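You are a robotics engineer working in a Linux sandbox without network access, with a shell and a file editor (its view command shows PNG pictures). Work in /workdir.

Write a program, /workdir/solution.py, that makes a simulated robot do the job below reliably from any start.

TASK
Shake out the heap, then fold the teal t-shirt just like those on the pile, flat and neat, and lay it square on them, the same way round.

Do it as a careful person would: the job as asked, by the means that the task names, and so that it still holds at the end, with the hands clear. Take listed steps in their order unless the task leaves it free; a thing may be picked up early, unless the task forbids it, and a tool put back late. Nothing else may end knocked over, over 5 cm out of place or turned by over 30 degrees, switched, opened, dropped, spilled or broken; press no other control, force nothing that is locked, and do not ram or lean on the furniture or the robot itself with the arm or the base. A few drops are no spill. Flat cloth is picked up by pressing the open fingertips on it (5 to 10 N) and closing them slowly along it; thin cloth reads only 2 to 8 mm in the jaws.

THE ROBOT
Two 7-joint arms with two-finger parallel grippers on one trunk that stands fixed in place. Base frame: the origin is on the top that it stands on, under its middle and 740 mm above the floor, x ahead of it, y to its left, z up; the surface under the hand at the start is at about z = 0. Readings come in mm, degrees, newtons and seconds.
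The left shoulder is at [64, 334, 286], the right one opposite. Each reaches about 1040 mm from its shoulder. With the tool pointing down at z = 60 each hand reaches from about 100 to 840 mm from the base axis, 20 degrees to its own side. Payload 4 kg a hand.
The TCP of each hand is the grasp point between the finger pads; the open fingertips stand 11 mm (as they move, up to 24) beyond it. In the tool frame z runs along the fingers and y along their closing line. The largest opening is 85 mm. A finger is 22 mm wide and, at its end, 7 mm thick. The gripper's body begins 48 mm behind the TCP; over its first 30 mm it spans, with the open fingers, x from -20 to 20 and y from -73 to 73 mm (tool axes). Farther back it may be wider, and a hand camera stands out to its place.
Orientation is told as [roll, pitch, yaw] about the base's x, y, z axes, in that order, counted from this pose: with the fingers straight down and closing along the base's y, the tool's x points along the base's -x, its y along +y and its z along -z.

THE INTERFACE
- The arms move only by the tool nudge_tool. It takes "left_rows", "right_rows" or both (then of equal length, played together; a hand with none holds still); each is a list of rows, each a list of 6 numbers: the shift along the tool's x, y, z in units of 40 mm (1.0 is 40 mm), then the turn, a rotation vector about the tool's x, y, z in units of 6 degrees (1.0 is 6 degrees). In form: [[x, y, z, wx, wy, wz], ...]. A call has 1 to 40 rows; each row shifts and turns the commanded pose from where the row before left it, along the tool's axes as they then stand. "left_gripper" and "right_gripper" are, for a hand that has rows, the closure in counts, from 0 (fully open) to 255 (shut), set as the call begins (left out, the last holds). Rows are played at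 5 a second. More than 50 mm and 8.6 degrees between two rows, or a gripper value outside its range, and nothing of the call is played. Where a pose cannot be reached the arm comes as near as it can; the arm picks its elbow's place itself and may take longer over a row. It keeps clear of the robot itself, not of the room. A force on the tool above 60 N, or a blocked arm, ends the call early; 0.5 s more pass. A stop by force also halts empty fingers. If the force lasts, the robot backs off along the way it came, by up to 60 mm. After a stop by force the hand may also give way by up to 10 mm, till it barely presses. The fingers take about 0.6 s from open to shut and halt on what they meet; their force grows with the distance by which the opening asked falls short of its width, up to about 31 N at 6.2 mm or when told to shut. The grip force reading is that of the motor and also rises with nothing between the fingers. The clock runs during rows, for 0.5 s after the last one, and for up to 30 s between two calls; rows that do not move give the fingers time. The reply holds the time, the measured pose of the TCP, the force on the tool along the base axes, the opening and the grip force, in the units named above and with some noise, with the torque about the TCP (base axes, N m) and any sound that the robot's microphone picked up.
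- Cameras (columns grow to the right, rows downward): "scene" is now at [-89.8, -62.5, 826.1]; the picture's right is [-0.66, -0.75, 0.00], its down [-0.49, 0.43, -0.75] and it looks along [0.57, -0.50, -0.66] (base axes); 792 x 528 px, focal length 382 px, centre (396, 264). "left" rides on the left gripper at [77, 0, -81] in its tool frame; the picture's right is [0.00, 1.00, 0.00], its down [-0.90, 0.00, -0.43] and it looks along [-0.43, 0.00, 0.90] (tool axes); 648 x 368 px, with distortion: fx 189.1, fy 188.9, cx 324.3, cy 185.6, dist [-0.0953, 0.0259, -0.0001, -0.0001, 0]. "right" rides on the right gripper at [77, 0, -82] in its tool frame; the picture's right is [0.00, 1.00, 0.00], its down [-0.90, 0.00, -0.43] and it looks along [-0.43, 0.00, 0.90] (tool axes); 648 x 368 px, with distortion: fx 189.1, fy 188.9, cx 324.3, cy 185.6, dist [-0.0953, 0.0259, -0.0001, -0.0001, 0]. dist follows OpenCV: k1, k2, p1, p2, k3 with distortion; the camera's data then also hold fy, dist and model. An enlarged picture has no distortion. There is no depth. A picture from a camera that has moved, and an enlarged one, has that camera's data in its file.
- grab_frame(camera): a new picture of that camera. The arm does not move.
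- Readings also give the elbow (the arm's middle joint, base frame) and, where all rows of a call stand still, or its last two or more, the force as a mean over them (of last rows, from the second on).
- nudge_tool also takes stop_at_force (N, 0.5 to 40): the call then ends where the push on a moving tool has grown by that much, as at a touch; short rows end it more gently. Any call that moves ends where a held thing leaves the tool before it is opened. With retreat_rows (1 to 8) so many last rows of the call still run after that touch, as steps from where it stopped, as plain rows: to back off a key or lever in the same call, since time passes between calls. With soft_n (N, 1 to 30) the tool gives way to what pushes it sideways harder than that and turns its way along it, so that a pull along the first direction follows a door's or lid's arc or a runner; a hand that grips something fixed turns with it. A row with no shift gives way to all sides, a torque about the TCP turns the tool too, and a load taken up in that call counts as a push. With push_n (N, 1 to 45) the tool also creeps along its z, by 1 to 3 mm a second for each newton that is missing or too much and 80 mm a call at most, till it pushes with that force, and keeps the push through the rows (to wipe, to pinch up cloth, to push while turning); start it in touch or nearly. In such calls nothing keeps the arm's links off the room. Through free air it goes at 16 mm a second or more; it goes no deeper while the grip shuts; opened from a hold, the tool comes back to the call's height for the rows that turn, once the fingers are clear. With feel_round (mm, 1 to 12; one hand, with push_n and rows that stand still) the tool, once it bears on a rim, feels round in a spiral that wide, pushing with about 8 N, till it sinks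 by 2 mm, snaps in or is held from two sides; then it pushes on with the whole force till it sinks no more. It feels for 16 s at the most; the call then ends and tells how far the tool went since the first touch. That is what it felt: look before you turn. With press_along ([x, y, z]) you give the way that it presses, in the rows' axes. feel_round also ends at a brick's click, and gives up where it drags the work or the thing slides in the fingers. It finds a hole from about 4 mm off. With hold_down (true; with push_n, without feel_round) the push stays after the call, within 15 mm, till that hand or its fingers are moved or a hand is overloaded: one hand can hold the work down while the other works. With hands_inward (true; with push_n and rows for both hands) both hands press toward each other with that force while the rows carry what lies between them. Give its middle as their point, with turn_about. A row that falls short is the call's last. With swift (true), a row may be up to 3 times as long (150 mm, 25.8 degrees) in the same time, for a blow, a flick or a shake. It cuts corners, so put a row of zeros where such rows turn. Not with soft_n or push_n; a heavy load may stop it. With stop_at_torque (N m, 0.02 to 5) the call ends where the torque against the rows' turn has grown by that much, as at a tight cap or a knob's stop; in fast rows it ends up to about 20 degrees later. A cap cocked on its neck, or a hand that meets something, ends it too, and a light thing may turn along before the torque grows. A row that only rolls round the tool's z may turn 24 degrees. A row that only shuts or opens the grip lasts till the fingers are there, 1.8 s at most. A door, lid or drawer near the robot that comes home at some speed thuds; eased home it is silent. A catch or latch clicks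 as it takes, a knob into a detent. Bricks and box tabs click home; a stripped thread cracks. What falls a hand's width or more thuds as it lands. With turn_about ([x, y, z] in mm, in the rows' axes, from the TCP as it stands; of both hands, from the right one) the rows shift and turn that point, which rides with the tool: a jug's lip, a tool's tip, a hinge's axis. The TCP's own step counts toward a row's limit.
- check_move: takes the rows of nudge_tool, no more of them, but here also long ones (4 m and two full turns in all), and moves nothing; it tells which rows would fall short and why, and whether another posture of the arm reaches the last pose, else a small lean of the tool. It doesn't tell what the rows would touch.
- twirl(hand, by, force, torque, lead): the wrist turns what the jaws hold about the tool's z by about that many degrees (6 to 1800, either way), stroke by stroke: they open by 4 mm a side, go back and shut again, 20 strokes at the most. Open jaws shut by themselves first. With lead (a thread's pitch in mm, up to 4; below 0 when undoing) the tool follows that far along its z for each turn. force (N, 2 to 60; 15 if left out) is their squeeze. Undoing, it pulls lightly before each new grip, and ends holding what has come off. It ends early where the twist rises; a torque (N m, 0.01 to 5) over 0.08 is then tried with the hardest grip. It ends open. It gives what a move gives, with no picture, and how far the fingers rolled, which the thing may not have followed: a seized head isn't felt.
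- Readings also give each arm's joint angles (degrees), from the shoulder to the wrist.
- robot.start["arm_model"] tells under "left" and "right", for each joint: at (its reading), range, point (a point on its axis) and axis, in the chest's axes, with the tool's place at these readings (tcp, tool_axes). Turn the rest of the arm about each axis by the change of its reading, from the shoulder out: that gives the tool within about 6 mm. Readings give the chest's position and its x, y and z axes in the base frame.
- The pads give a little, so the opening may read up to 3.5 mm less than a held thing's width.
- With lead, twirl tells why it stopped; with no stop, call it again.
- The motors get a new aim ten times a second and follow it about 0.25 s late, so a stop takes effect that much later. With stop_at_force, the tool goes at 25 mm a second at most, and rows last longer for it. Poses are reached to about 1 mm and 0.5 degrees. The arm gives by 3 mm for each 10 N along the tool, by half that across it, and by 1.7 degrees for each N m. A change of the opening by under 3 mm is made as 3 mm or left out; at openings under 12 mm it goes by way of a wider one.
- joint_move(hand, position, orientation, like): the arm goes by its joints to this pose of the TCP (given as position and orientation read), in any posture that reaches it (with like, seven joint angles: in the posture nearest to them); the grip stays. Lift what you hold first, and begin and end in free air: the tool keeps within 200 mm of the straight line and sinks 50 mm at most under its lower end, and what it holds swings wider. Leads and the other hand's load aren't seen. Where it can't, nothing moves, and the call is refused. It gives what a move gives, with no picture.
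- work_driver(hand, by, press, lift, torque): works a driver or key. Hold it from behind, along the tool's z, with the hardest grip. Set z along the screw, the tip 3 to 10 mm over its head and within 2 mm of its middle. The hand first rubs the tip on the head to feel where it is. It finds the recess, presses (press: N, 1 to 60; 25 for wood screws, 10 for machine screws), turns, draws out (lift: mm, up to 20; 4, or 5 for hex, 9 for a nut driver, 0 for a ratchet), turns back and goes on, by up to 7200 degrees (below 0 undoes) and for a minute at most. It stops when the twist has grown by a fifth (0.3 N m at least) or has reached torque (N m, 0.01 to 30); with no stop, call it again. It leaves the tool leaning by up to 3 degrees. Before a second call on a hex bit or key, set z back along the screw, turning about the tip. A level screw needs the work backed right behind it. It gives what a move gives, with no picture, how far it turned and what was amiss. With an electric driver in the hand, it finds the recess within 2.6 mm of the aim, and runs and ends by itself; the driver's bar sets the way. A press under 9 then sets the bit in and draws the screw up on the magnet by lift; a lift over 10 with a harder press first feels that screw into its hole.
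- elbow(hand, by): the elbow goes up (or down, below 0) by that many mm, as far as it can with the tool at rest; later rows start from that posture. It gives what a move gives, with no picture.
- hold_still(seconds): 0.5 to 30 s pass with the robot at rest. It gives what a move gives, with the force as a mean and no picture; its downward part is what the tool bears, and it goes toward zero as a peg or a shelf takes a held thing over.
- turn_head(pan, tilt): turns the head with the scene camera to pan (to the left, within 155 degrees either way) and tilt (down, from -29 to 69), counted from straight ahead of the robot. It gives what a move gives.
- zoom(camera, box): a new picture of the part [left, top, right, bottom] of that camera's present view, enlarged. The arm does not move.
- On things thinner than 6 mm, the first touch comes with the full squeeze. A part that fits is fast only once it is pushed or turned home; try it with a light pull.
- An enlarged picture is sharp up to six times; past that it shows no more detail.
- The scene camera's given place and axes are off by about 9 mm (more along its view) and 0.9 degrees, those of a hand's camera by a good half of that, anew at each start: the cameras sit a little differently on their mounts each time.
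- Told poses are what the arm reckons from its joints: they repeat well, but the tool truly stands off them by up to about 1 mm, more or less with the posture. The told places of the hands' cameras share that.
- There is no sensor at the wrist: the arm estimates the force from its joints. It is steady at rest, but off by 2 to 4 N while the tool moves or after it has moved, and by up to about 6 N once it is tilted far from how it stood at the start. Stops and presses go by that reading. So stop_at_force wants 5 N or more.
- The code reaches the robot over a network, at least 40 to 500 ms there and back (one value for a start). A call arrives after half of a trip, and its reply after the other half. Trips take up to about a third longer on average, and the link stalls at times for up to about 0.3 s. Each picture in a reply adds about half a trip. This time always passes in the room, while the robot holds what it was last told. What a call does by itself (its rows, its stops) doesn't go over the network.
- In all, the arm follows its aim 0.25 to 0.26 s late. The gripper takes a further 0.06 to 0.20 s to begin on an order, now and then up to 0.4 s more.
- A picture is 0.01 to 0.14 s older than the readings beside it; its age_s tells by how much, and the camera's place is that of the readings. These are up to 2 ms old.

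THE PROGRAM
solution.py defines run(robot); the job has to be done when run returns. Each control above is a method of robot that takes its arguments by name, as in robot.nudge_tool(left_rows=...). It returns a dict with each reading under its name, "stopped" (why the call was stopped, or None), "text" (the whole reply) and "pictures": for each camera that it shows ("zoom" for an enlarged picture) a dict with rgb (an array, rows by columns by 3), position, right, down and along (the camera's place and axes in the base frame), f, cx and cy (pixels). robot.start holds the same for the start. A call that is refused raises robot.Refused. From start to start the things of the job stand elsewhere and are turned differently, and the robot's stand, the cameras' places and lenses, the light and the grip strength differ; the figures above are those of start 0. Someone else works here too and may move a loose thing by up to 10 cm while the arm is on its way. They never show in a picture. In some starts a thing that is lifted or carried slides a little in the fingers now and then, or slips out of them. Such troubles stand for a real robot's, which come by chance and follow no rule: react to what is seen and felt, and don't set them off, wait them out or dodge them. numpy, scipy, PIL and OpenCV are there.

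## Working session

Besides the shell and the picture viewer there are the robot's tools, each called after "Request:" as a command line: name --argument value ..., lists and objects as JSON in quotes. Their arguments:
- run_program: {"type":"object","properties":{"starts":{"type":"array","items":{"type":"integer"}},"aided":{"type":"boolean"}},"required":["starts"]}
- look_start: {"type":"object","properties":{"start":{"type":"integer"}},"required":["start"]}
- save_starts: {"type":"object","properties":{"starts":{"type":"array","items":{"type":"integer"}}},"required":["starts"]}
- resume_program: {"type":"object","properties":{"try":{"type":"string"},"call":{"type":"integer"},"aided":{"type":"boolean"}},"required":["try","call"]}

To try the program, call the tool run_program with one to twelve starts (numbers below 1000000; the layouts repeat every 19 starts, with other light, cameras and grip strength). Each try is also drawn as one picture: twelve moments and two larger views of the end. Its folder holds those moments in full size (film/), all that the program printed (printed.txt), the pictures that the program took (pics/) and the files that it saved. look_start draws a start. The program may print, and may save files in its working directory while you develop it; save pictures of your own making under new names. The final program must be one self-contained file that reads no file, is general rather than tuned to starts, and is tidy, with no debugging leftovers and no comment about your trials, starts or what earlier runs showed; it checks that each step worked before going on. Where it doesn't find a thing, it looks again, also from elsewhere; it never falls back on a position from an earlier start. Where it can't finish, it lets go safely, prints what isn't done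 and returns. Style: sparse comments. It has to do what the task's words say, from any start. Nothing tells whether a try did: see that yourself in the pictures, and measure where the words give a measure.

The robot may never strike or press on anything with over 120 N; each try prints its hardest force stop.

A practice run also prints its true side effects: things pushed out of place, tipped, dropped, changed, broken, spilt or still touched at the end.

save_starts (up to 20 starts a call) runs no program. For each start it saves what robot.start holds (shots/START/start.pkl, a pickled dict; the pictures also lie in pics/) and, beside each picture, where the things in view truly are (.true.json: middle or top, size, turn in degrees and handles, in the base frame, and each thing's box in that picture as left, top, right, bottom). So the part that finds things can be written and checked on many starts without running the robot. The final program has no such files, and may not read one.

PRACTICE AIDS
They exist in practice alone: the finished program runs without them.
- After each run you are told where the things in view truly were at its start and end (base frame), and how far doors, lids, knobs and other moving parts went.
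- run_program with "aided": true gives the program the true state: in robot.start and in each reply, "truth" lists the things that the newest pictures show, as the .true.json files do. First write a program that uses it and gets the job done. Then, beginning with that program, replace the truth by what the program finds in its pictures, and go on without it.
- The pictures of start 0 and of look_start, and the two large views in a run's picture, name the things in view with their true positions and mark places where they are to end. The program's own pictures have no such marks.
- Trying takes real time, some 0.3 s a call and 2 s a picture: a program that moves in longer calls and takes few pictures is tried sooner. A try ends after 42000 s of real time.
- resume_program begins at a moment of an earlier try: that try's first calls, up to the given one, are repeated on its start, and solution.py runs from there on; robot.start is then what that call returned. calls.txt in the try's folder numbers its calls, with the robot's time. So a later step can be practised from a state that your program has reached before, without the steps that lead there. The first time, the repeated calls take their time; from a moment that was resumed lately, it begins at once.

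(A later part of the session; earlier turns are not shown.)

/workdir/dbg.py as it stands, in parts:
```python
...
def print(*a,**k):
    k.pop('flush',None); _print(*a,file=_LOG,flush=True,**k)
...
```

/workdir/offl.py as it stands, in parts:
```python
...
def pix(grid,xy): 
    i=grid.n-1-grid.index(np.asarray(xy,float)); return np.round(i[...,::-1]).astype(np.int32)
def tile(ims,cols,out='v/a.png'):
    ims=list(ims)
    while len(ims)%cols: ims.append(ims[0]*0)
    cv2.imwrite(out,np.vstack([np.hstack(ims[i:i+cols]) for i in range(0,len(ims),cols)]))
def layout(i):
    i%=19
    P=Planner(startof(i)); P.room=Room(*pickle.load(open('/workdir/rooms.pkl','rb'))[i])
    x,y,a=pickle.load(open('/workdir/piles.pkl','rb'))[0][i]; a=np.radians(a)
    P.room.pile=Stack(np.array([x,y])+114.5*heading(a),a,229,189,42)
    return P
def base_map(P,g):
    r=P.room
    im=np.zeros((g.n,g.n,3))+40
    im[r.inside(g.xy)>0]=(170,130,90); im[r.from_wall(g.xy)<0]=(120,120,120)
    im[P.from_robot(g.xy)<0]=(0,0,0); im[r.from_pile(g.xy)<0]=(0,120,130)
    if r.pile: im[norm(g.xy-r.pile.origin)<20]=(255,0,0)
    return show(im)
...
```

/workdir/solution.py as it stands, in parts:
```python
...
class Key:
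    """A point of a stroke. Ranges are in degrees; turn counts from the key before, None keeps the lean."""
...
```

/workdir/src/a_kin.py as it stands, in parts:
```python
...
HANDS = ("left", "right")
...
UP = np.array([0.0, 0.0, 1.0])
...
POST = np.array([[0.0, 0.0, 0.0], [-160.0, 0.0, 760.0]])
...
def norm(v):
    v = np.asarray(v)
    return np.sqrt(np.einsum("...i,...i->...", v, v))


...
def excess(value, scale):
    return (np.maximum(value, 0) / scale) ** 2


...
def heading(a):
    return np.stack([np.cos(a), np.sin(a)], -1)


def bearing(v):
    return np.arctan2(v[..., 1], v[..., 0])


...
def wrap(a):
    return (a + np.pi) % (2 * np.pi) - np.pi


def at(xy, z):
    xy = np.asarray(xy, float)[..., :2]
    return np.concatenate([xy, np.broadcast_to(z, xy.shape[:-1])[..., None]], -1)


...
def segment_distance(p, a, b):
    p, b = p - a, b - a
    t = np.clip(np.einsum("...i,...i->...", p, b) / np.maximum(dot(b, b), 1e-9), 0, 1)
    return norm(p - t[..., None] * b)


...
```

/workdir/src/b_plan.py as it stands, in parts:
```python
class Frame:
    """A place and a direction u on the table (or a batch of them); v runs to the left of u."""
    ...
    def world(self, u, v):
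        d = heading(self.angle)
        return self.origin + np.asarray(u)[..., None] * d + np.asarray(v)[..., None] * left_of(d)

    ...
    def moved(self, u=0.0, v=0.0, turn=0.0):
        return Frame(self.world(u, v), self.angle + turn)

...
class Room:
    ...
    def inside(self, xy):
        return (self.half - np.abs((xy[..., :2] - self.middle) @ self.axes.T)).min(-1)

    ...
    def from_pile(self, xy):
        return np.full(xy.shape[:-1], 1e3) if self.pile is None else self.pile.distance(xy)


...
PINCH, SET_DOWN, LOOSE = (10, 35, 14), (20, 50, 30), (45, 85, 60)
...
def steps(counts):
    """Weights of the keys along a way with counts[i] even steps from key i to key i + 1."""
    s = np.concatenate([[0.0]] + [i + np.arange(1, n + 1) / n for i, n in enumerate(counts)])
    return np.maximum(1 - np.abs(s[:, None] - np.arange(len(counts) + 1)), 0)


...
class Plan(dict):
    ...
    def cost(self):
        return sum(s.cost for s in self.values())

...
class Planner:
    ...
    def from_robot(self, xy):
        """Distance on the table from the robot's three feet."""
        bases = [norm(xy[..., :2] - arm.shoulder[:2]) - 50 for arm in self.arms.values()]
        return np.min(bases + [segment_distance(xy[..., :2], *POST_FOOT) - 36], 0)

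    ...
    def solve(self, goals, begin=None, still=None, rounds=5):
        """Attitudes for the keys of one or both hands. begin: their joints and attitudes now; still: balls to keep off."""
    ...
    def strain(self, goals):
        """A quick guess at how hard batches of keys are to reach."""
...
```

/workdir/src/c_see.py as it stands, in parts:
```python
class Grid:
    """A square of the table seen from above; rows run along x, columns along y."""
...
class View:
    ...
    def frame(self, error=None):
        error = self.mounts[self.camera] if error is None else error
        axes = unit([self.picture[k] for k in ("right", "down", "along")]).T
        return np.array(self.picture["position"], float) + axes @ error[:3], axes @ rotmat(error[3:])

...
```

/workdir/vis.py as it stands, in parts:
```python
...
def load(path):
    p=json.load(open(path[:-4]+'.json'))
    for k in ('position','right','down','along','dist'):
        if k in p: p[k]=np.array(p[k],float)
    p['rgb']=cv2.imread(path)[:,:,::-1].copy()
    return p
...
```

View /workdir/v/a.png

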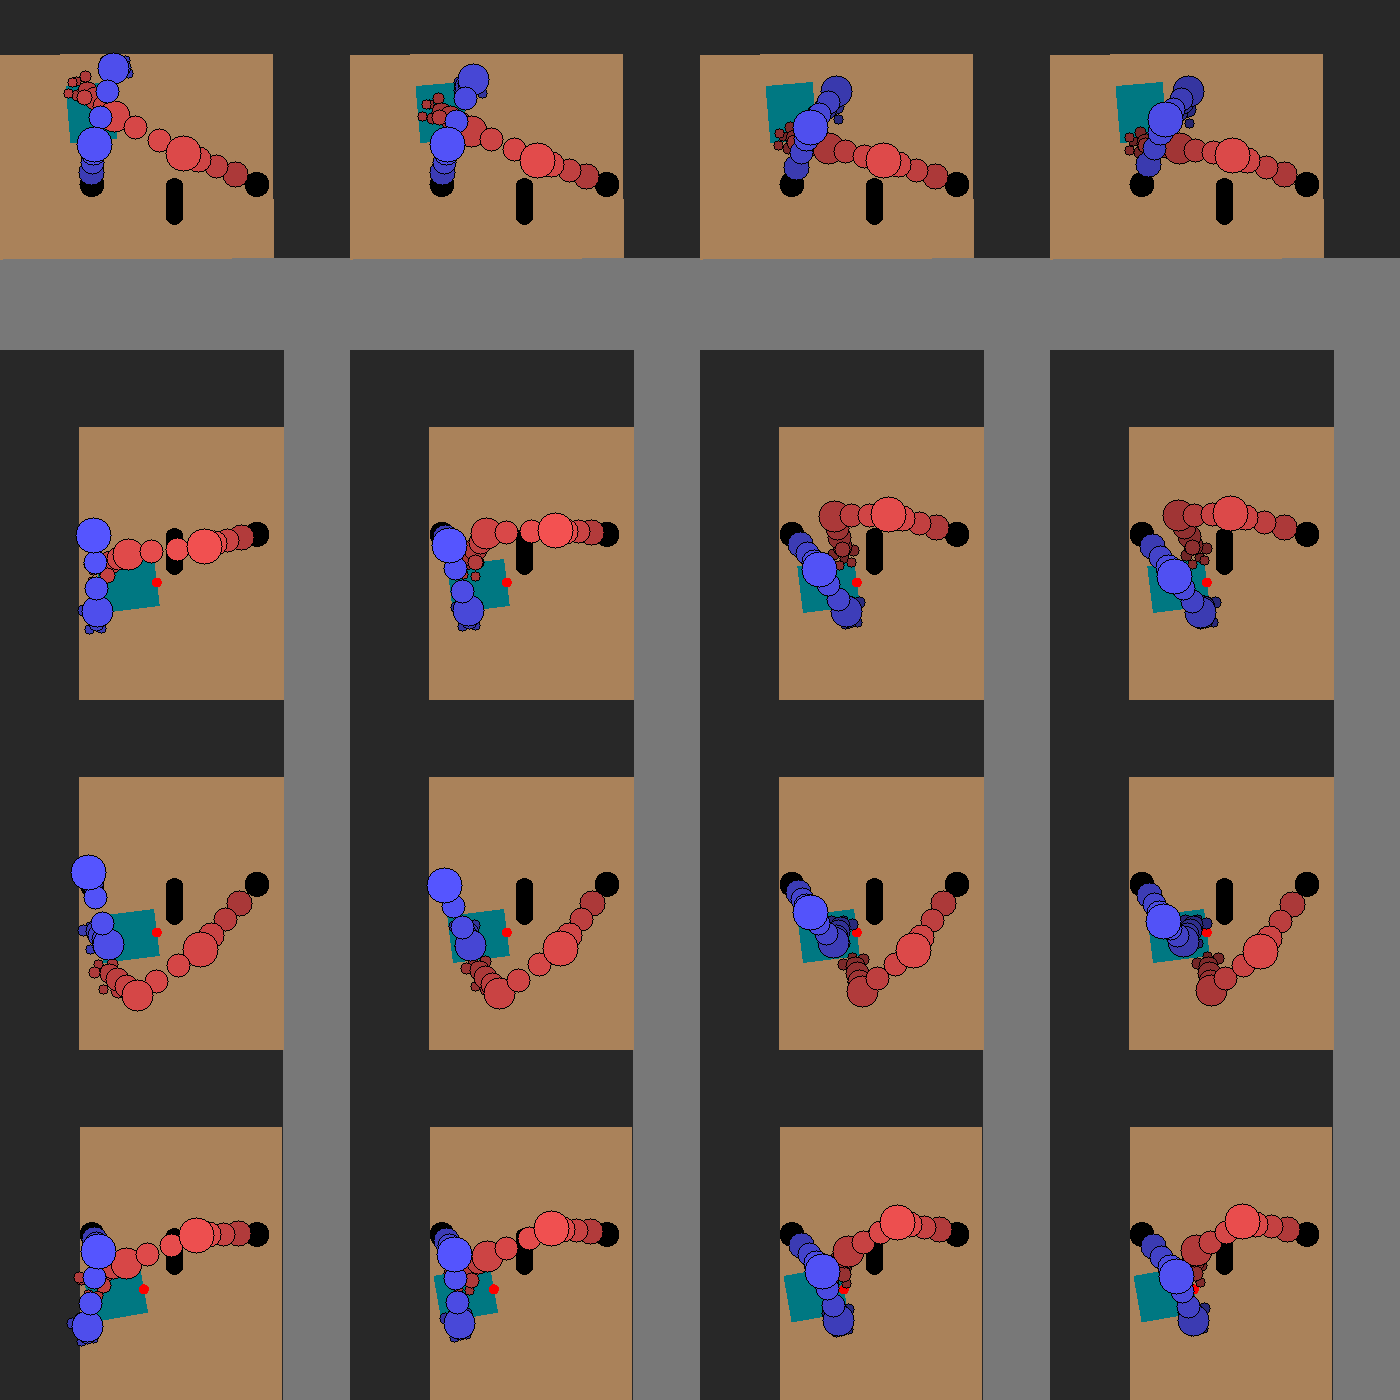

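```bash
cd /workdir && cat > src/d_moves.py <<'E'


LENGTH, WIDTH, SLEEVE = 415.0, 308.0, np.array([335.0, 235.0])
OUTLINE = np.array([(0, 0), (0, 154), (270, 154), (262, 200), (335, 245), (398, 130), (410, 95), (420, 50), (403, 0)], float)
PAIRS = (HANDS, HANDS[::-1])
CARRY = (10, 55, 28)


def both(pair, keys):
    """Goals from keys(side): the pair's first hand works on the side v > 0."""
    return {hand: keys(side) for hand, side in zip(pair, (1, -1))}


def above(key, rise=100.0):
    return Key(key.tip + rise * UP, key.yaw)


def taking(key):
    return [above(key), key]


def leaving(key):
    return [key, above(key)]


def folding(start, end, yaw, height, rise=0.8):
    """Keys that take an edge at start and turn it over to end."""
    keys = []
    for t, play in zip(np.linspace(0, np.pi, 7), (PINCH, None, None, CARRY, None, None, PINCH)):
        z = rise * norm(end - start) / 2 * np.sin(t) + height * t / np.pi
        keys.append(Key(at(start + (end - start) * (1 - np.cos(t)) / 2, z), yaw, play))
    return [above(keys[0])] + keys + [above(keys[-1])]


def hem_laying(site, side):
    v = side * (WIDTH / 2 - 15)
    return [site.key(500, v, 420, 90, LOOSE), site.key(270, v, 210, 90, LOOSE), site.key(80, v, 45, 90)] + leaving(site.key(12, v, 8, 90, SET_DOWN))


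def side_folding(site, side, u, v):
    return folding(site.world(u, side * v), site.world(u, side * (215 - v)), site.angle, 10)


def hem_folding(site, side):
    return folding(site.world(12, side * 67), site.world(370, side * 67), site.angle + np.pi / 2, 22)


def picking_up(packet, side):
    v = side * 72
    return taking(packet.key(-12, v, 0, 90, PINCH)) + [packet.key(-45, v, 120, 90), packet.key(-190, v, 270, 90, LOOSE)]


def putting_down(goal, height, side):
    v = -side * 72
    return [goal.key(-270, v, height + 250, -90, LOOSE), goal.key(-170, v, height + 170, -90), goal.key(-60, v, height + 80, -90)] + leaving(goal.key(-10, v, height + 20, -90, SET_DOWN))


def crowding(plan, frame, points, edge=15.0, pile=25.0, robot=15.0):
    """How badly points (u, v) of a batch of frames come too near the table's edge, the pile or the robot's feet."""
    u, v = np.asarray(points, float).T
    xy = Frame(frame.origin[..., None, :], frame.angle[..., None]).world(u, v)
    return (excess(edge - plan.room.inside(xy), 15) + excess(pile - plan.room.from_pile(xy), 15) + excess(robot - plan.from_robot(xy), 15)).max(-1)


def patch(u0, u1, v):
    return [(a, b) for a in np.linspace(u0, u1, int((u1 - u0) / 55) + 2) for b in np.linspace(-v, v, int(v / 27) + 2)]


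def search(plan, cost, low, high, count=6, size=1500):
    """A few well-spread points between low and high where cost (of a batch) is small."""
    low, high = np.array(low, float), np.array(high, float)
    x = plan.rng.random((size, len(low)))
    for noise in (0.05, 0.025, 0.012, 0.005, None):
        c = cost(low + x * (high - low))
        seeds = []
        for i in np.argsort(c):
            if not seeds or np.abs(x[seeds] - x[i]).max(-1).min() > 0.06:
                seeds.append(i)
                if len(seeds) >= (count if noise is None else 4 * count):
                    break
        if noise is None:
            return [(c[i], low + x[i] * (high - low)) for i in seeds]
        x = np.vstack([x[seeds], np.clip(np.repeat(x[seeds], size // (8 * count), 0) + plan.rng.normal(0, noise, (len(seeds) * (size // (8 * count)), len(low))), 0, 1)])


def site_cost(plan, site, parts=False):
    room = plan.room
    shape = np.vstack([OUTLINE, OUTLINE * (1, -1), patch(0, 410, 150)])
    c = {"room": crowding(plan, site, shape, 20, 40, 30) + 0.1 * crowding(plan, site, patch(420, 510, 150), -120, 0, 0)}
    c["lay"] = np.min([plan.strain(both(p, lambda s: hem_laying(site, s))) for p in PAIRS], 0)
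    c["hem"] = np.min([plan.strain(both(p, lambda s: hem_folding(site, s))) for p in PAIRS], 0)
    c["sides"] = 0.5 * sum(np.min([plan.strain({h: side_folding(site, s, u, v)}) for h in HANDS], 0) for s in (1, -1) for u, v in (SLEEVE, (20, 145)))
    packet = site.moved(410)
    turn = np.abs(wrap(room.pile.angle - packet.angle - np.pi))
    c["move"] = np.min([plan.strain(both(p, lambda s: picking_up(packet, s))) + 0.5 * plan.strain(both(p, lambda s: putting_down(room.pile, 42, s))) for p in PAIRS], 0)
    c["turn"] = excess(turn - 1.2, 1.2)
    return c if parts else sum(c.values())
E
cat > t7.py <<'E'
from offl import *
ims=[]; g=Grid((50,0),850,5.0)
def draw_site(im,S,col,w=1):
    o=np.vstack([OUTLINE,(OUTLINE*(1,-1))[::-1]]); cv2.polylines(im,[pix(g,S.world(o[:,0],o[:,1]))],True,col,w)
R={}
for i in range(19):
    P=layout(i); t=time.time()
    res=search(P,lambda x:site_cost(P,Frame(x[:,:2],x[:,2]).moved(-210)),(-800,-800,-3.5),(900,800,3.5),size=3000)
    im=base_map(P,g)
    for k,(c,x) in enumerate(res[::-1]): draw_site(im,Frame(x[:2],x[2]).moved(-210),(0,255,0) if k==len(res)-1 else (255,255,255),2 if k==len(res)-1 else 1)
    x=res[0][1]; R[i]=res
    print(i,'%.1fs'%(time.time()-t),np.array([r[0] for r in res]),x[:2],np.degrees(x[2]).round(),{k:round(float(v),1) for k,v in site_cost(P,Frame(x[:2],x[2]).moved(-210),True).items()})
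    cv2.putText(im,str(i),(5,25),0,0.9,(0,255,255),2); ims.append(im)
tile(ims,5); pickle.dump(R,open('sites.pkl','wb'))
E
python3 t7.py
```

```text
0 1.4s [3.8 3.9 3.9 4.1 6.3 6.5] [ 539.3 -303.7] 20.0 {'room': 0.0, 'lay': 1.6, 'hem': 1.0, 'sides': 0.1, 'move': 1.1, 'turn': 0.0}
1 1.3s [2.7 4.7 5.  5.4 5.4 6.1] [-345.3  104.7] -16.0 {'room': 0.1, 'lay': 0.4, 'hem': 0.7, 'sides': 0.6, 'move': 1.0, 'turn': 0.0}
2 1.3s [1.4 2.1 2.5 2.9 3.  3.2] [330.6 -51.8] -16.0 {'room': 0.0, 'lay': 0.7, 'hem': 0.1, 'sides': 0.0, 'move': 0.6, 'turn': 0.0}
3 1.1s [1.7 2.8 3.7 3.8 4.1 5.3] [322.3 -68.6] -19.0 {'room': 0.0, 'lay': 0.8, 'hem': 0.1, 'sides': 0.0, 'move': 0.7, 'turn': 0.0}
4 1.3s [ 7.3  7.9  7.9  9.5 10.2 10.9] [359.  341.2] -4.0 {'room': 0.3, 'lay': 1.1, 'hem': 3.9, 'sides': 1.5, 'move': 0.4, 'turn': 0.0}
5 1.3s [5.8 6.5 6.6 7.7 7.7 8.3] [-407.3  -79.6] 6.0 {'room': 0.2, 'lay': 0.5, 'hem': 0.9, 'sides': 0.4, 'move': 3.9, 'turn': 0.0}
6 1.4s [1.5 3.2 3.6 5.2 5.8 5.8] [ 451.8 -264.9] 31.0 {'room': 0.0, 'lay': 0.7, 'hem': 0.6, 'sides': 0.0, 'move': 0.2, 'turn': 0.0}
7 1.4s [1.6 2.7 2.8 3.4 4.2 4.7] [ 495.7 -136.5] 17.0 {'room': 0.0, 'lay': 1.2, 'hem': 0.2, 'sides': 0.0, 'move': 0.2, 'turn': 0.0}
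8 1.3s [4.3 4.4 5.2 5.3 6.2 6.2] [-396.5  -83.2] -191.0 {'room': 0.0, 'lay': 1.5, 'hem': 0.5, 'sides': 0.5, 'move': 1.7, 'turn': 0.2}
9 1.4s [ 7.7  8.4  8.6 10.1 10.7 11.4] [352.5 315.8] -6.0 {'room': 0.3, 'lay': 1.1, 'hem': 4.4, 'sides': 1.6, 'move': 0.2, 'turn': 0.0}
10 1.3s [1.4 1.7 2.8 3.2 3.5 3.9] [438.8 -85.4] 43.0 {'room': 0.0, 'lay': 0.7, 'hem': 0.1, 'sides': 0.0, 'move': 0.5, 'turn': 0.0}
11 1.3s [2.3 3.7 5.8 6.8 6.9 7.4] [ 444.1 -279.6] 18.0 {'room': 0.2, 'lay': 0.8, 'hem': 0.8, 'sides': 0.2, 'move': 0.3, 'turn': 0.0}
12 1.3s [ 4.4  7.5  7.9  8.4  8.6 10.4] [247.9 199.4] 41.0 {'room': 0.3, 'lay': 2.0, 'hem': 0.9, 'sides': 0.6, 'move': 0.6, 'turn': 0.0}
13 1.3s [3.  4.6 5.5 6.3 6.4 6.4] [ 490.3 -324.3] 18.0 {'room': 0.1, 'lay': 1.3, 'hem': 0.9, 'sides': 0.1, 'move': 0.7, 'turn': 0.0}
14 1.3s [6.  7.3 7.8 7.8 8.  8.7] [-453.2  -78.7] 3.0 {'room': 0.4, 'lay': 0.7, 'hem': 1.9, 'sides': 0.5, 'move': 2.3, 'turn': 0.1}
15 1.4s [1.1 2.5 3.8 4.  4.4 4.6] [315.8 -62.9] -20.0 {'room': 0.0, 'lay': 0.7, 'hem': 0.2, 'sides': 0.0, 'move': 0.2, 'turn': 0.0}
16 1.3s [6.7 6.8 6.8 8.  8.7 9.3] [-396.7  -93.5] 6.0 {'room': 0.1, 'lay': 0.7, 'hem': 0.8, 'sides': 0.4, 'move': 4.5, 'turn': 0.1}
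17 1.3s [7.1 7.1 7.3 8.2 9.1 9.4] [-395.4  -70.5] 169.0 {'room': 0.0, 'lay': 1.4, 'hem': 0.5, 'sides': 0.4, 'move': 4.7, 'turn': 0.0}
18 1.0s [2.9 5.6 6.4 6.7 7.7 8.8] [ 271.7 -154.6] -30.0 {'room': 0.1, 'lay': 1.5, 'hem': 0.5, 'sides': 0.4, 'move': 0.4, 'turn': 0.0}
```

View /workdir/v/a.png

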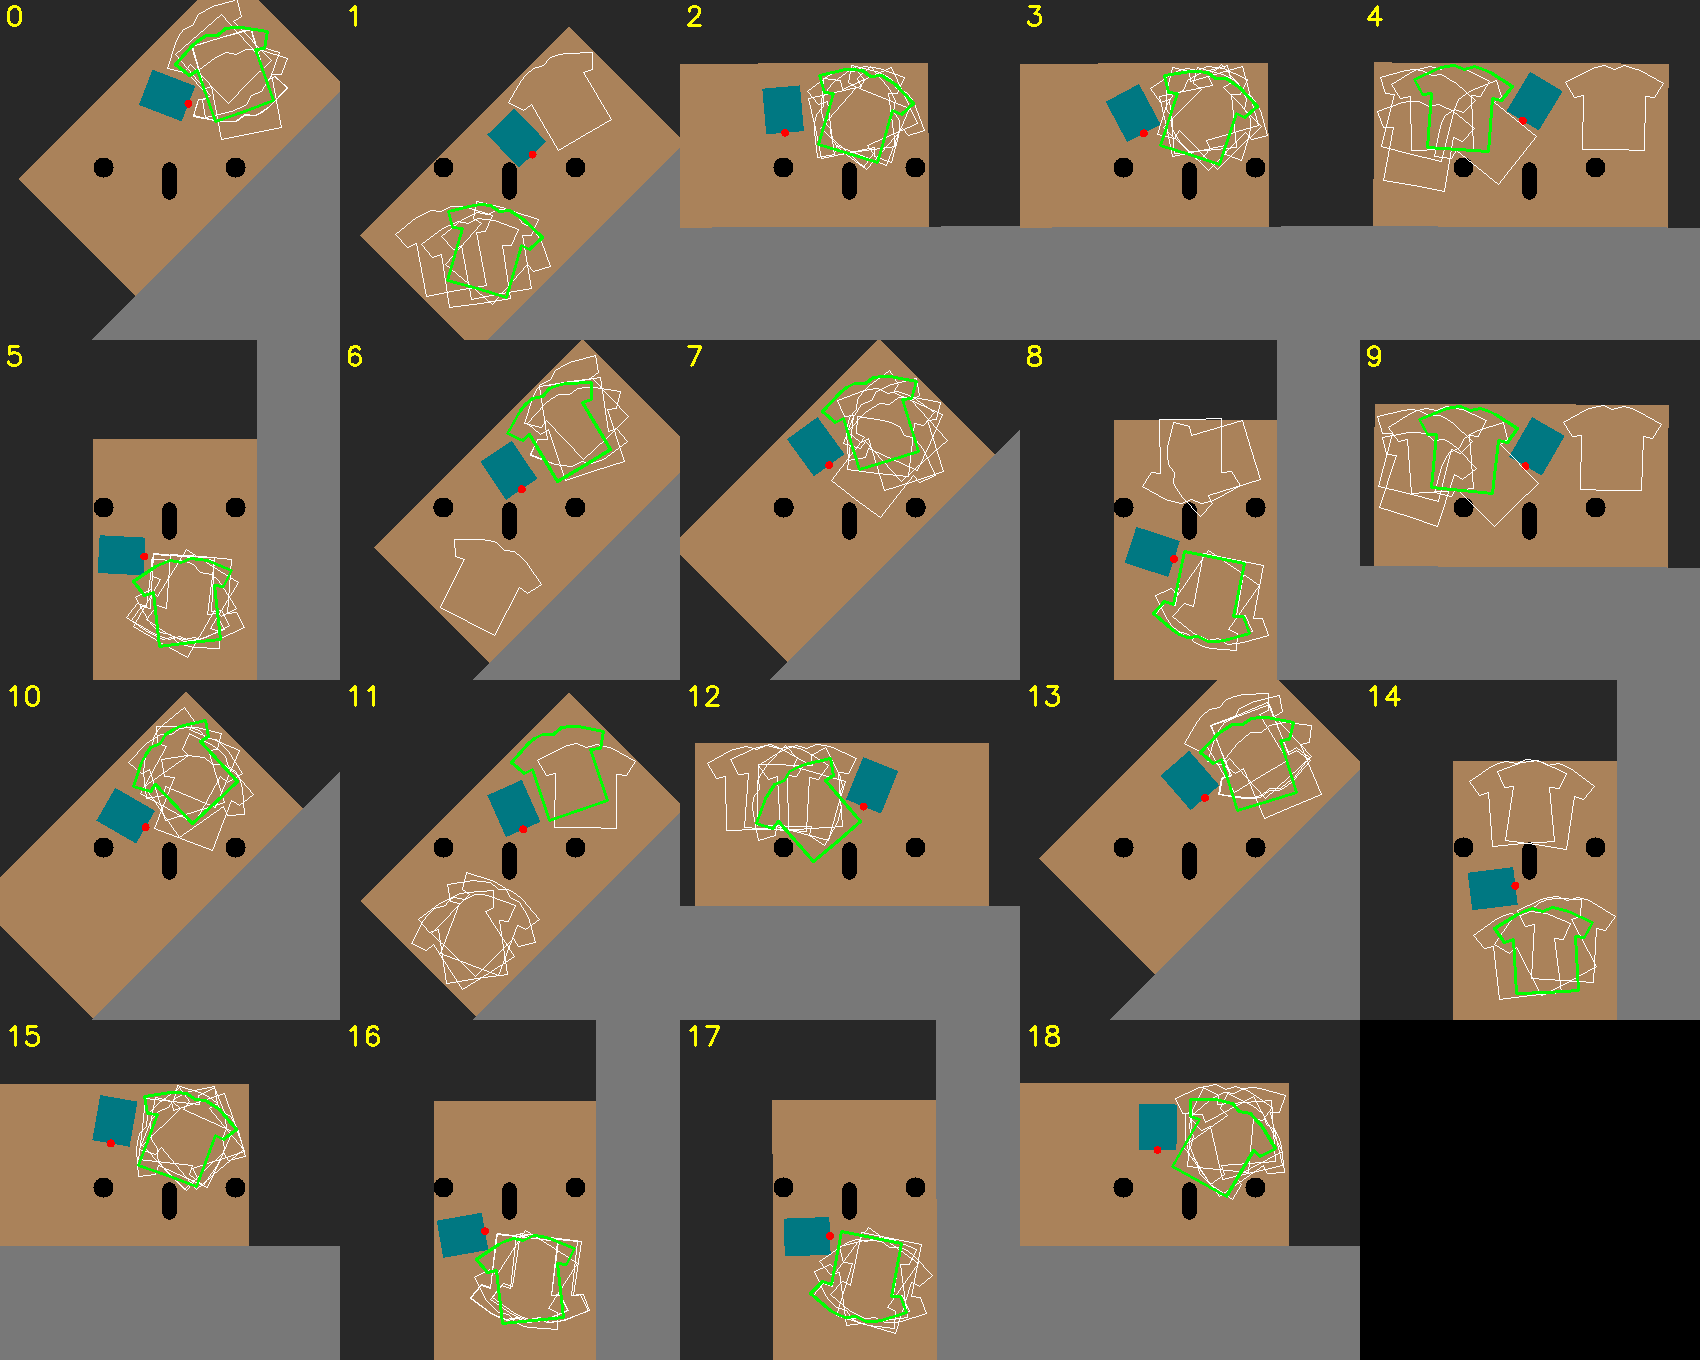

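```bash
cd /workdir && cat >> src/d_moves.py <<'E'


def brushing(plan, goals, drop):
    """How badly cloth that hangs drop mm from the tips comes near the robot or leaves the table."""
    lines = [steps([3] * (len(keys) - 1)) @ np.stack(np.broadcast_arrays(*[k.tip for k in keys]), -2) for keys in goals.values()]
    tips = np.concatenate([lines[0] * t + lines[-1] * (1 - t) for t in np.linspace(0, 1, 4 * len(lines) - 3)], -2)
    xy, top = tips[..., :2], tips[..., 2]
    post = [np.stack([POST[1, 0] / POST[1, 2] * np.maximum(z, 0), 0 * z], -1) for z in (top, top - drop)]
    near = np.min([segment_distance(xy, *post) - 30] + [norm(xy - arm.shoulder[:2]) - 55 for arm in plan.arms.values()], 0)
    return (excess(70 - near, 40) + excess(40 - plan.room.inside(xy), 80)).max(-1)


def bridge(starts, ends, x, long_way=False):
    """Joins two sets of keys by a bow; x holds its bulge (x, y, z) and extra turn at the middle."""
    a, b = np.array([k[-1].tip for k in starts.values()]), np.array([ends[h][0].tip for h in starts])
    da, db = a[0] - a[-1], b[0] - b[-1]
    turn = wrap(bearing(db) - bearing(da))
    turn -= 2 * np.pi * np.sign(turn) * long_way
    goals = {}
    for h, side in zip(starts, (0.5, -0.5)):
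        first, last = starts[h][-1].yaw, ends[h][0].yaw
        fix = np.pi * round((first + turn - last) / np.pi)
        keys = []
        for t in (0.25, 0.5, 0.75):
            bow = 4 * t * (1 - t)
            line = at(heading(bearing(da) + t * turn + bow * x[..., 3]) * (norm(da) * (1 - t) + norm(db) * t), 0)
            play = (LOOSE if len(starts) == 2 else FREE) if t == 0.5 or abs(turn) > 1.5 else None
            keys.append(Key(a.mean(0) * (1 - t) + b.mean(0) * t + bow * x[..., :3] + side * line, first + t * (last + fix - first) + bow * x[..., 3], play))
        goals[h] = starts[h] + keys + [Key(k.tip, k.yaw + fix, k.play) for k in ends[h]]
    return goals


def bridges(plan, starts, ends, drop, count=2):
    """The most promising ways from the keys starts to the keys ends, with their strain."""
    inner = {h: [Key(k[-1].tip, k[-1].yaw, LOOSE)] for h, k in starts.items()}, {h: [Key(k[0].tip, k[0].yaw, LOOSE)] for h, k in ends.items()}
    found = []
    for long_way in (False, True)[:len(starts)]:
        def cost(x):
            goals = bridge(*inner, x, long_way)
            return plan.strain(goals) + brushing(plan, goals, drop) + norm(x / (300, 300, 150, 1.2)) ** 2 + 2 * long_way
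        found += [(c, bridge(starts, ends, x, long_way)) for c, x in search(plan, cost, (-500, -500, 0, -1), (500, 500, 120, 1), count, 200)]
    return sorted(found, key=lambda f: f[0])[:count]


def best_of(plan, options, enough=1.0):
    """Solves options (extra cost, goals) in their order till one is good enough."""
    best = None
    for extra, goals in options:
        if best and best.total < extra:
            continue
        solved = plan.solve(goals)
        solved.total = solved.cost + extra + 100 * (solved.fault > 0)
        if best is None or solved.total < best.total:
            best = solved
        if best.total < extra + enough:
            break
    return best
E
sed -i 's/^PINCH, SET_DOWN, LOOSE = .*/PINCH, SET_DOWN, LOOSE, FREE = (10, 35, 14), (20, 50, 30), (45, 85, 60), (150, 85, 60)/' src/b_plan.py
cat > t8.py <<'E'
from offl import *
import sys
R=pickle.load(open('sites.pkl','rb'))
def pairs(P,fn): return sorted([(0.2*float(P.strain(both(p,fn))),both(p,fn)) for p in PAIRS],key=lambda o:o[0])
for i in map(int,sys.argv[1:]):
    P=layout(i)
    for c,x in R[i][:4]:
        S=Frame(x[:2],x[2]).moved(-210); t=time.time(); out={}
        out['lay']=best_of(P,pairs(P,lambda s:hem_laying(S,s)))
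        out['hem']=best_of(P,pairs(P,lambda s:hem_folding(S,s)))
        for s in (1,-1): out['side%d'%s]=best_of(P,pairs(P,lambda e:side_folding(S,s,*((20,145),SLEEVE)[e>0])))
        o=[]
        for p in PAIRS: o+=bridges(P,both(p,lambda s:picking_up(S.moved(410),s)),both(p,lambda s:putting_down(P.room.pile,42,s)),230)
        out['move']=best_of(P,[(0.2*c,g) for c,g in sorted(o,key=lambda f:f[0])])
        print(i,'%.1f'%c,x[:2],np.degrees(x[2]).round(),' '.join('%s %s %.1f/%.0f'%(k,list(v)[0][0],v.cost,np.ceil(v.fault)) for k,v in out.items()),'%.1f'%min(f[0] for f in o),'%.1fs'%(time.time()-t),flush=True)
E
export OMP_NUM_THREADS=1 OPENBLAS_NUM_THREADS=1; python3 t8.py 0 1 2 3 4 5 6 7 8 9 > /tmp/a.txt & python3 t8.py 10 11 12 13 14 15 16 17 18 > /tmp/b.txt; wait; cat /tmp/a.txt /tmp/b.txt
```

```text
0 3.8 [ 539.3 -303.7] 20.0 lay l 0.2/0 hem l 0.1/0 side1 l 0.3/0 side-1 r 326.4/78 move l 0.2/0 0.3 1.7s
0 3.9 [ 507.4 -318.8] -163.0 lay r 0.1/0 hem r 0.1/0 side1 l 365.1/88 side-1 r 0.1/0 move r 0.5/0 2.3 1.6s
0 3.9 [ 507.3 -321. ] 196.0 lay r 0.1/0 hem r 0.1/0 side1 r 352.9/88 side-1 r 0.1/0 move r 0.3/0 2.3 1.6s
0 4.1 [ 436.4 -371.2] 11.0 lay l 0.2/0 hem l 0.1/0 side1 r 0.1/0 side-1 r 350.3/64 move l 0.2/0 0.3 1.6s
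1 2.7 [-345.3  104.7] -16.0 lay l 0.2/0 hem l 0.1/0 side1 l 0.4/0 side-1 r 0.1/0 move r 2.6/0 2.0 4.3s
1 4.7 [ 402.7 -270.4] 31.0 lay l 0.1/0 hem l 0.1/0 side1 l 0.2/0 side-1 r 1.2/0 move l 0.2/0 0.1 1.6s
1 5.0 [-411.8  178.1] 9.0 lay l 0.4/0 hem l 0.2/0 side1 l 18.4/5 side-1 l 0.2/0 move l 29.9/9 1.4 3.9s
1 5.4 [-351.  304.] 11.0 lay l 0.6/0 hem l 0.5/0 side1 l 265.3/72 side-1 l 0.2/0 move l 25.0/7 6.0 4.0s
2 1.4 [330.6 -51.8] -16.0 lay l 0.2/0 hem l 0.2/0 side1 r 0.1/0 side-1 r 0.0/0 move l 0.2/0 0.3 1.5s
2 2.1 [ 311.7 -109.5] -41.0 lay l 0.2/0 hem l 0.1/0 side1 r 0.0/0 side-1 r 0.1/0 move l 0.2/0 0.2 1.5s
2 2.5 [350.7 -48.3] 8.0 lay l 0.1/0 hem l 0.2/0 side1 l 0.0/0 side-1 r 0.1/0 move l 0.2/0 0.3 1.5s
2 2.9 [299.4 -33.5] -78.0 lay l 0.1/0 hem l 0.1/0 side1 r 0.0/0 side-1 r 0.5/0 move l 0.5/0 0.3 1.5s
3 1.7 [322.3 -68.6] -19.0 lay l 0.2/0 hem l 0.2/0 side1 r 0.0/0 side-1 r 0.0/0 move l 0.2/0 0.4 1.5s
3 2.8 [352.9 -60.4] 6.0 lay l 0.2/0 hem l 0.1/0 side1 l 0.0/0 side-1 r 0.1/0 move l 0.2/0 0.4 1.3s
3 3.7 [ 301.6 -129.2] -44.0 lay l 0.2/0 hem l 0.1/0 side1 r 0.0/0 side-1 r 0.1/0 move l 0.3/0 0.4 1.3s
3 3.8 [ 359.4 -102.8] 106.0 lay r 0.1/0 hem r 0.2/0 side1 l 0.1/0 side-1 l 0.0/0 move l 0.4/0 1.6 1.5s
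4 7.3 [359.  341.2] -4.0 lay l 0.2/0 hem l 0.4/0 side1 l 49.3/14 side-1 l 0.2/0 move l 0.1/0 0.2 1.8s
4 7.9 [ 358.3 -423.2] -1.0 lay l 0.3/0 hem l 0.8/0 side1 r 0.3/0 side-1 r 309.1/56 move l 0.2/0 0.3 1.6s
4 7.9 [358.  441.5] 2.0 lay l 0.3/0 hem l 0.8/0 side1 l 375.8/77 side-1 l 0.2/0 move l 0.2/0 0.4 1.6s
4 9.5 [227.5 223.5] 51.0 lay l 0.7/0 hem l 0.5/0 side1 l 0.2/0 side-1 l 0.1/0 move l 0.2/0 0.6 1.5s
5 5.8 [-407.3  -79.6] 6.0 lay l 0.2/0 hem l 0.1/0 side1 l 0.2/0 side-1 r 0.4/0 move l 29.7/8 5.9 3.8s
5 6.5 [-395.2  -44.9] 173.0 lay r 0.2/0 hem r 0.1/0 side1 l 0.3/0 side-1 l 0.2/0 move r 0.4/0 4.1 1.4s
5 6.6 [-392.4  -61.2] -183.0 lay r 0.2/0 hem r 0.1/0 side1 l 0.3/0 side-1 l 0.1/0 move r 1.0/0 4.2 1.4s
5 7.7 [-411.9 -105.1] 149.0 lay r 0.4/0 hem r 0.4/0 side1 r 1.6/0 side-1 l 0.0/0 move r 0.6/0 4.2 1.9s
6 1.5 [ 451.8 -264.9] 31.0 lay l 0.1/0 hem l 0.1/0 side1 l 0.2/0 side-1 r 35.7/10 move l 0.1/0 0.1 1.7s
6 3.2 [ 441.6 -361. ] 19.0 lay l 0.2/0 hem l 0.1/0 side1 r 0.2/0 side-1 r 359.4/74 move l 0.2/0 0.2 1.2s
6 3.6 [-325.   114.1] -27.0 lay l 0.2/0 hem l 0.1/0 side1 l 0.7/0 side-1 r 0.1/0 move r 1.4/0 2.1 4.0s
6 5.2 [ 559. -338.] 44.0 lay l 0.2/0 hem l 0.1/0 side1 r 0.2/0 side-1 l 478.2/112 move l 0.2/0 0.6 1.3s
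7 1.6 [ 495.7 -136.5] 17.0 lay l 0.2/0 hem l 0.0/0 side1 l 0.0/0 side-1 r 0.3/0 move l 0.2/0 0.6 1.2s
7 2.7 [ 449.6 -236.9] 42.0 lay l 0.1/0 hem l 0.1/0 side1 l 0.1/0 side-1 r 1.2/0 move l 0.3/0 0.7 1.0s
7 2.8 [ 268.2 -159.7] -38.0 lay l 0.3/0 hem l 0.3/0 side1 r 0.0/0 side-1 r 0.1/0 move l 0.3/0 0.6 0.9s
7 3.4 [ 439.8 -166.4] -7.0 lay l 0.2/0 hem l 0.1/0 side1 r 0.0/0 side-1 r 0.1/0 move l 0.2/0 0.6 0.9s
8 4.3 [-396.5  -83.2] -191.0 lay r 0.2/0 hem r 0.1/0 side1 l 0.5/0 side-1 l 0.1/0 move r 0.7/0 2.1 0.9s
8 4.4 [-394.7  -92.9] 170.0 lay r 0.2/0 hem r 0.1/0 side1 l 0.5/0 side-1 l 0.1/0 move r 0.9/0 2.1 1.0s
8 5.2 [-415.5 -102.9] 146.0 lay r 0.4/0 hem r 0.4/0 side1 r 1.6/0 side-1 l 0.0/0 move r 0.8/0 2.1 1.1s
8 5.3 [ 287.  -108.4] 106.0 lay r 0.2/0 hem r 0.2/0 side1 r 1.3/0 side-1 l 0.0/0 move l 1.0/0 2.2 2.3s
9 7.7 [352.5 315.8] -6.0 lay l 0.2/0 hem l 0.3/0 side1 l 13.4/4 side-1 l 0.2/0 move l 0.1/0 0.1 1.2s
9 8.4 [ 356.6 -412.8] -1.0 lay l 0.2/0 hem l 0.6/0 side1 r 0.2/0 side-1 r 300.5/55 move l 0.2/0 0.2 0.9s
9 8.6 [350.8 450.9] 4.0 lay l 0.3/0 hem l 0.9/0 side1 l 354.6/74 side-1 l 0.3/0 move l 0.2/0 0.3 1.0s
9 10.1 [221.4 214. ] 45.0 lay l 0.9/0 hem l 0.5/0 side1 l 0.2/0 side-1 l 0.0/0 move l 0.3/0 0.5 0.9s
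10 1.4 [438.8 -85.4] 43.0 lay l 0.1/0 hem l 0.1/0 side1 l 0.0/0 side-1 l 0.2/0 move l 0.3/0 0.5 1.6s
10 1.7 [439.5 -65.4] 17.0 lay l 0.1/0 hem l 0.1/0 side1 l 0.0/0 side-1 l 0.2/0 move l 0.3/0 0.5 1.5s
10 2.8 [437.9 -91.5] -29.0 lay l 0.2/0 hem l 0.1/0 side1 r 0.0/0 side-1 r 0.0/0 move l 0.6/0 0.6 1.6s
10 3.2 [484.7 -95. ] 67.0 lay l 0.1/0 hem l 0.0/0 side1 l 0.0/0 side-1 l 0.2/0 move l 0.4/0 0.8 1.5s
11 2.3 [ 444.1 -279.6] 18.0 lay l 0.2/0 hem l 0.1/0 side1 l 0.2/0 side-1 r 49.6/13 move l 0.2/0 0.1 1.7s
11 3.7 [-329.   125.4] -21.0 lay l 0.2/0 hem l 0.1/0 side1 l 0.5/0 side-1 r 0.2/0 move l 27.9/8 1.8 4.8s
11 5.8 [-388.8  195.2] 8.0 lay l 0.8/0 hem l 0.3/0 side1 r 11.4/1 side-1 l 0.2/0 move l 1.6/0 1.7 3.4s
11 6.8 [-392.   217.5] 33.0 lay l 0.5/0 hem l 0.5/0 side1 l 35.5/9 side-1 l 0.1/0 move l 1.2/0 1.4 3.0s
12 4.4 [247.9 199.4] 41.0 lay l 0.5/0 hem l 0.3/0 side1 l 0.1/0 side-1 l 0.0/0 move l 0.2/0 0.3 1.5s
12 7.5 [360.6 356.5] -4.0 lay l 0.2/0 hem l 0.4/0 side1 l 94.2/26 side-1 l 0.2/0 move l 0.2/0 0.1 1.6s
12 7.9 [363.3 203.2] 4.0 lay l 0.3/0 hem l 0.4/0 side1 l 0.2/0 side-1 l 0.0/0 move l 0.2/0 0.1 1.4s
12 8.4 [318.6 248. ] -91.0 lay r 0.4/0 hem r 1.3/0 side1 r 0.0/0 side-1 r 0.2/0 move l 0.2/0 1.5 1.7s
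13 3.0 [ 490.3 -324.3] 18.0 lay l 0.2/0 hem l 0.1/0 side1 l 0.4/0 side-1 r 314.1/70 move l 0.1/0 0.2 1.5s
13 4.6 [ 596.4 -248.3] 31.0 lay l 0.3/0 hem l 0.1/0 side1 l 0.3/0 side-1 r 320.6/73 move l 0.2/0 0.2 1.4s
13 5.5 [ 564.9 -353.3] 42.0 lay l 0.2/0 hem l 0.1/0 side1 r 0.3/0 side-1 l 533.3/125 move l 0.2/0 0.6 1.4s
13 6.3 [ 459.6 -434.3] 23.0 lay l 0.3/0 hem l 0.2/0 side1 r 0.2/0 side-1 l 573.2/127 move l 0.2/0 0.6 1.5s
14 6.0 [-453.2  -78.7] 3.0 lay l 0.2/0 hem l 0.1/0 side1 l 0.3/0 side-1 r 0.5/0 move r 2.1/0 4.3 5.2s
14 7.3 [-474.    20.9] 7.0 lay l 0.1/0 hem l 0.2/0 side1 l 0.3/0 side-1 l 0.4/0 move r 1.6/0 4.3 4.5s
14 7.8 [-422.8 -101. ] 28.0 lay l 0.3/0 hem l 0.5/0 side1 l 0.1/0 side-1 l 0.4/0 move r 1.6/0 4.3 4.4s
14 7.8 [286.9  47. ] 5.0 lay l 0.3/0 hem l 0.7/0 side1 l 0.0/0 side-1 r 0.0/0 move l 1.0/0 4.0 3.1s
15 1.1 [315.8 -62.9] -20.0 lay l 0.2/0 hem l 0.3/0 side1 r 0.0/0 side-1 r 0.0/0 move l 0.2/0 0.2 1.2s
15 2.5 [ 304.6 -120.9] -46.0 lay l 0.2/0 hem l 0.2/0 side1 r 0.0/0 side-1 l 0.2/0 move l 0.2/0 0.2 1.2s
15 3.8 [285.8 -62. ] 65.0 lay l 0.1/0 hem l 0.1/0 side1 l 0.4/0 side-1 l 0.1/0 move l 0.2/0 0.2 1.4s
15 4.0 [ 318.5 -125.1] 109.0 lay r 0.1/0 hem r 0.2/0 side1 l 0.1/0 side-1 l 0.0/0 move l 0.3/0 1.5 1.4s
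16 6.7 [-396.7  -93.5] 6.0 lay l 0.4/0 hem l 0.1/0 side1 l 0.2/0 side-1 r 0.3/0 move l 15.4/4 6.3 3.2s
16 6.8 [-401.1  -63.7] 173.0 lay r 0.2/0 hem r 0.1/0 side1 l 0.3/0 side-1 l 0.1/0 move r 0.4/0 4.2 1.0s
16 6.8 [-399.8  -64.8] -188.0 lay r 0.2/0 hem r 0.1/0 side1 l 0.3/0 side-1 l 0.1/0 move r 0.9/0 4.2 0.9s
16 8.0 [-413.1  -97.5] 148.0 lay r 0.3/0 hem r 0.4/0 side1 r 1.2/0 side-1 l 0.0/0 move r 0.5/0 4.2 1.2s
17 7.1 [-395.4  -70.5] 169.0 lay r 0.2/0 hem r 0.1/0 side1 l 0.4/0 side-1 l 0.1/0 move r 0.5/0 2.9 1.0s
17 7.1 [-397.9  -76.1] -189.0 lay r 0.2/0 hem r 0.1/0 side1 l 0.4/0 side-1 l 0.1/0 move r 0.9/0 2.9 1.0s
17 7.3 [-403.3 -110.4] 7.0 lay l 0.4/0 hem l 0.1/0 side1 l 0.2/0 side-1 r 0.4/0 move l 23.4/7 4.9 2.7s
17 8.2 [-400.3  -97.3] 144.0 lay r 0.5/0 hem r 0.5/0 side1 r 1.7/0 side-1 l 0.0/0 move r 0.5/0 2.9 1.2s
18 2.9 [ 271.7 -154.6] -30.0 lay l 0.3/0 hem l 0.4/0 side1 r 0.0/0 side-1 r 0.1/0 move l 0.1/0 0.2 0.9s
18 5.6 [ 359.2 -160.6] -5.0 lay l 0.3/0 hem l 0.3/0 side1 r 0.0/0 side-1 r 0.2/0 move l 0.1/0 0.0 0.9s
18 6.4 [ 260.6 -229.8] -54.0 lay l 0.5/0 hem l 0.4/0 side1 r 0.0/0 side-1 r 0.1/0 move l 0.2/0 0.4 0.9s
18 6.7 [ 326.7 -211. ] 94.0 lay r 0.3/0 hem l 0.3/0 side1 l 0.2/0 side-1 l 0.0/0 move l 0.3/0 1.4 1.2s
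```

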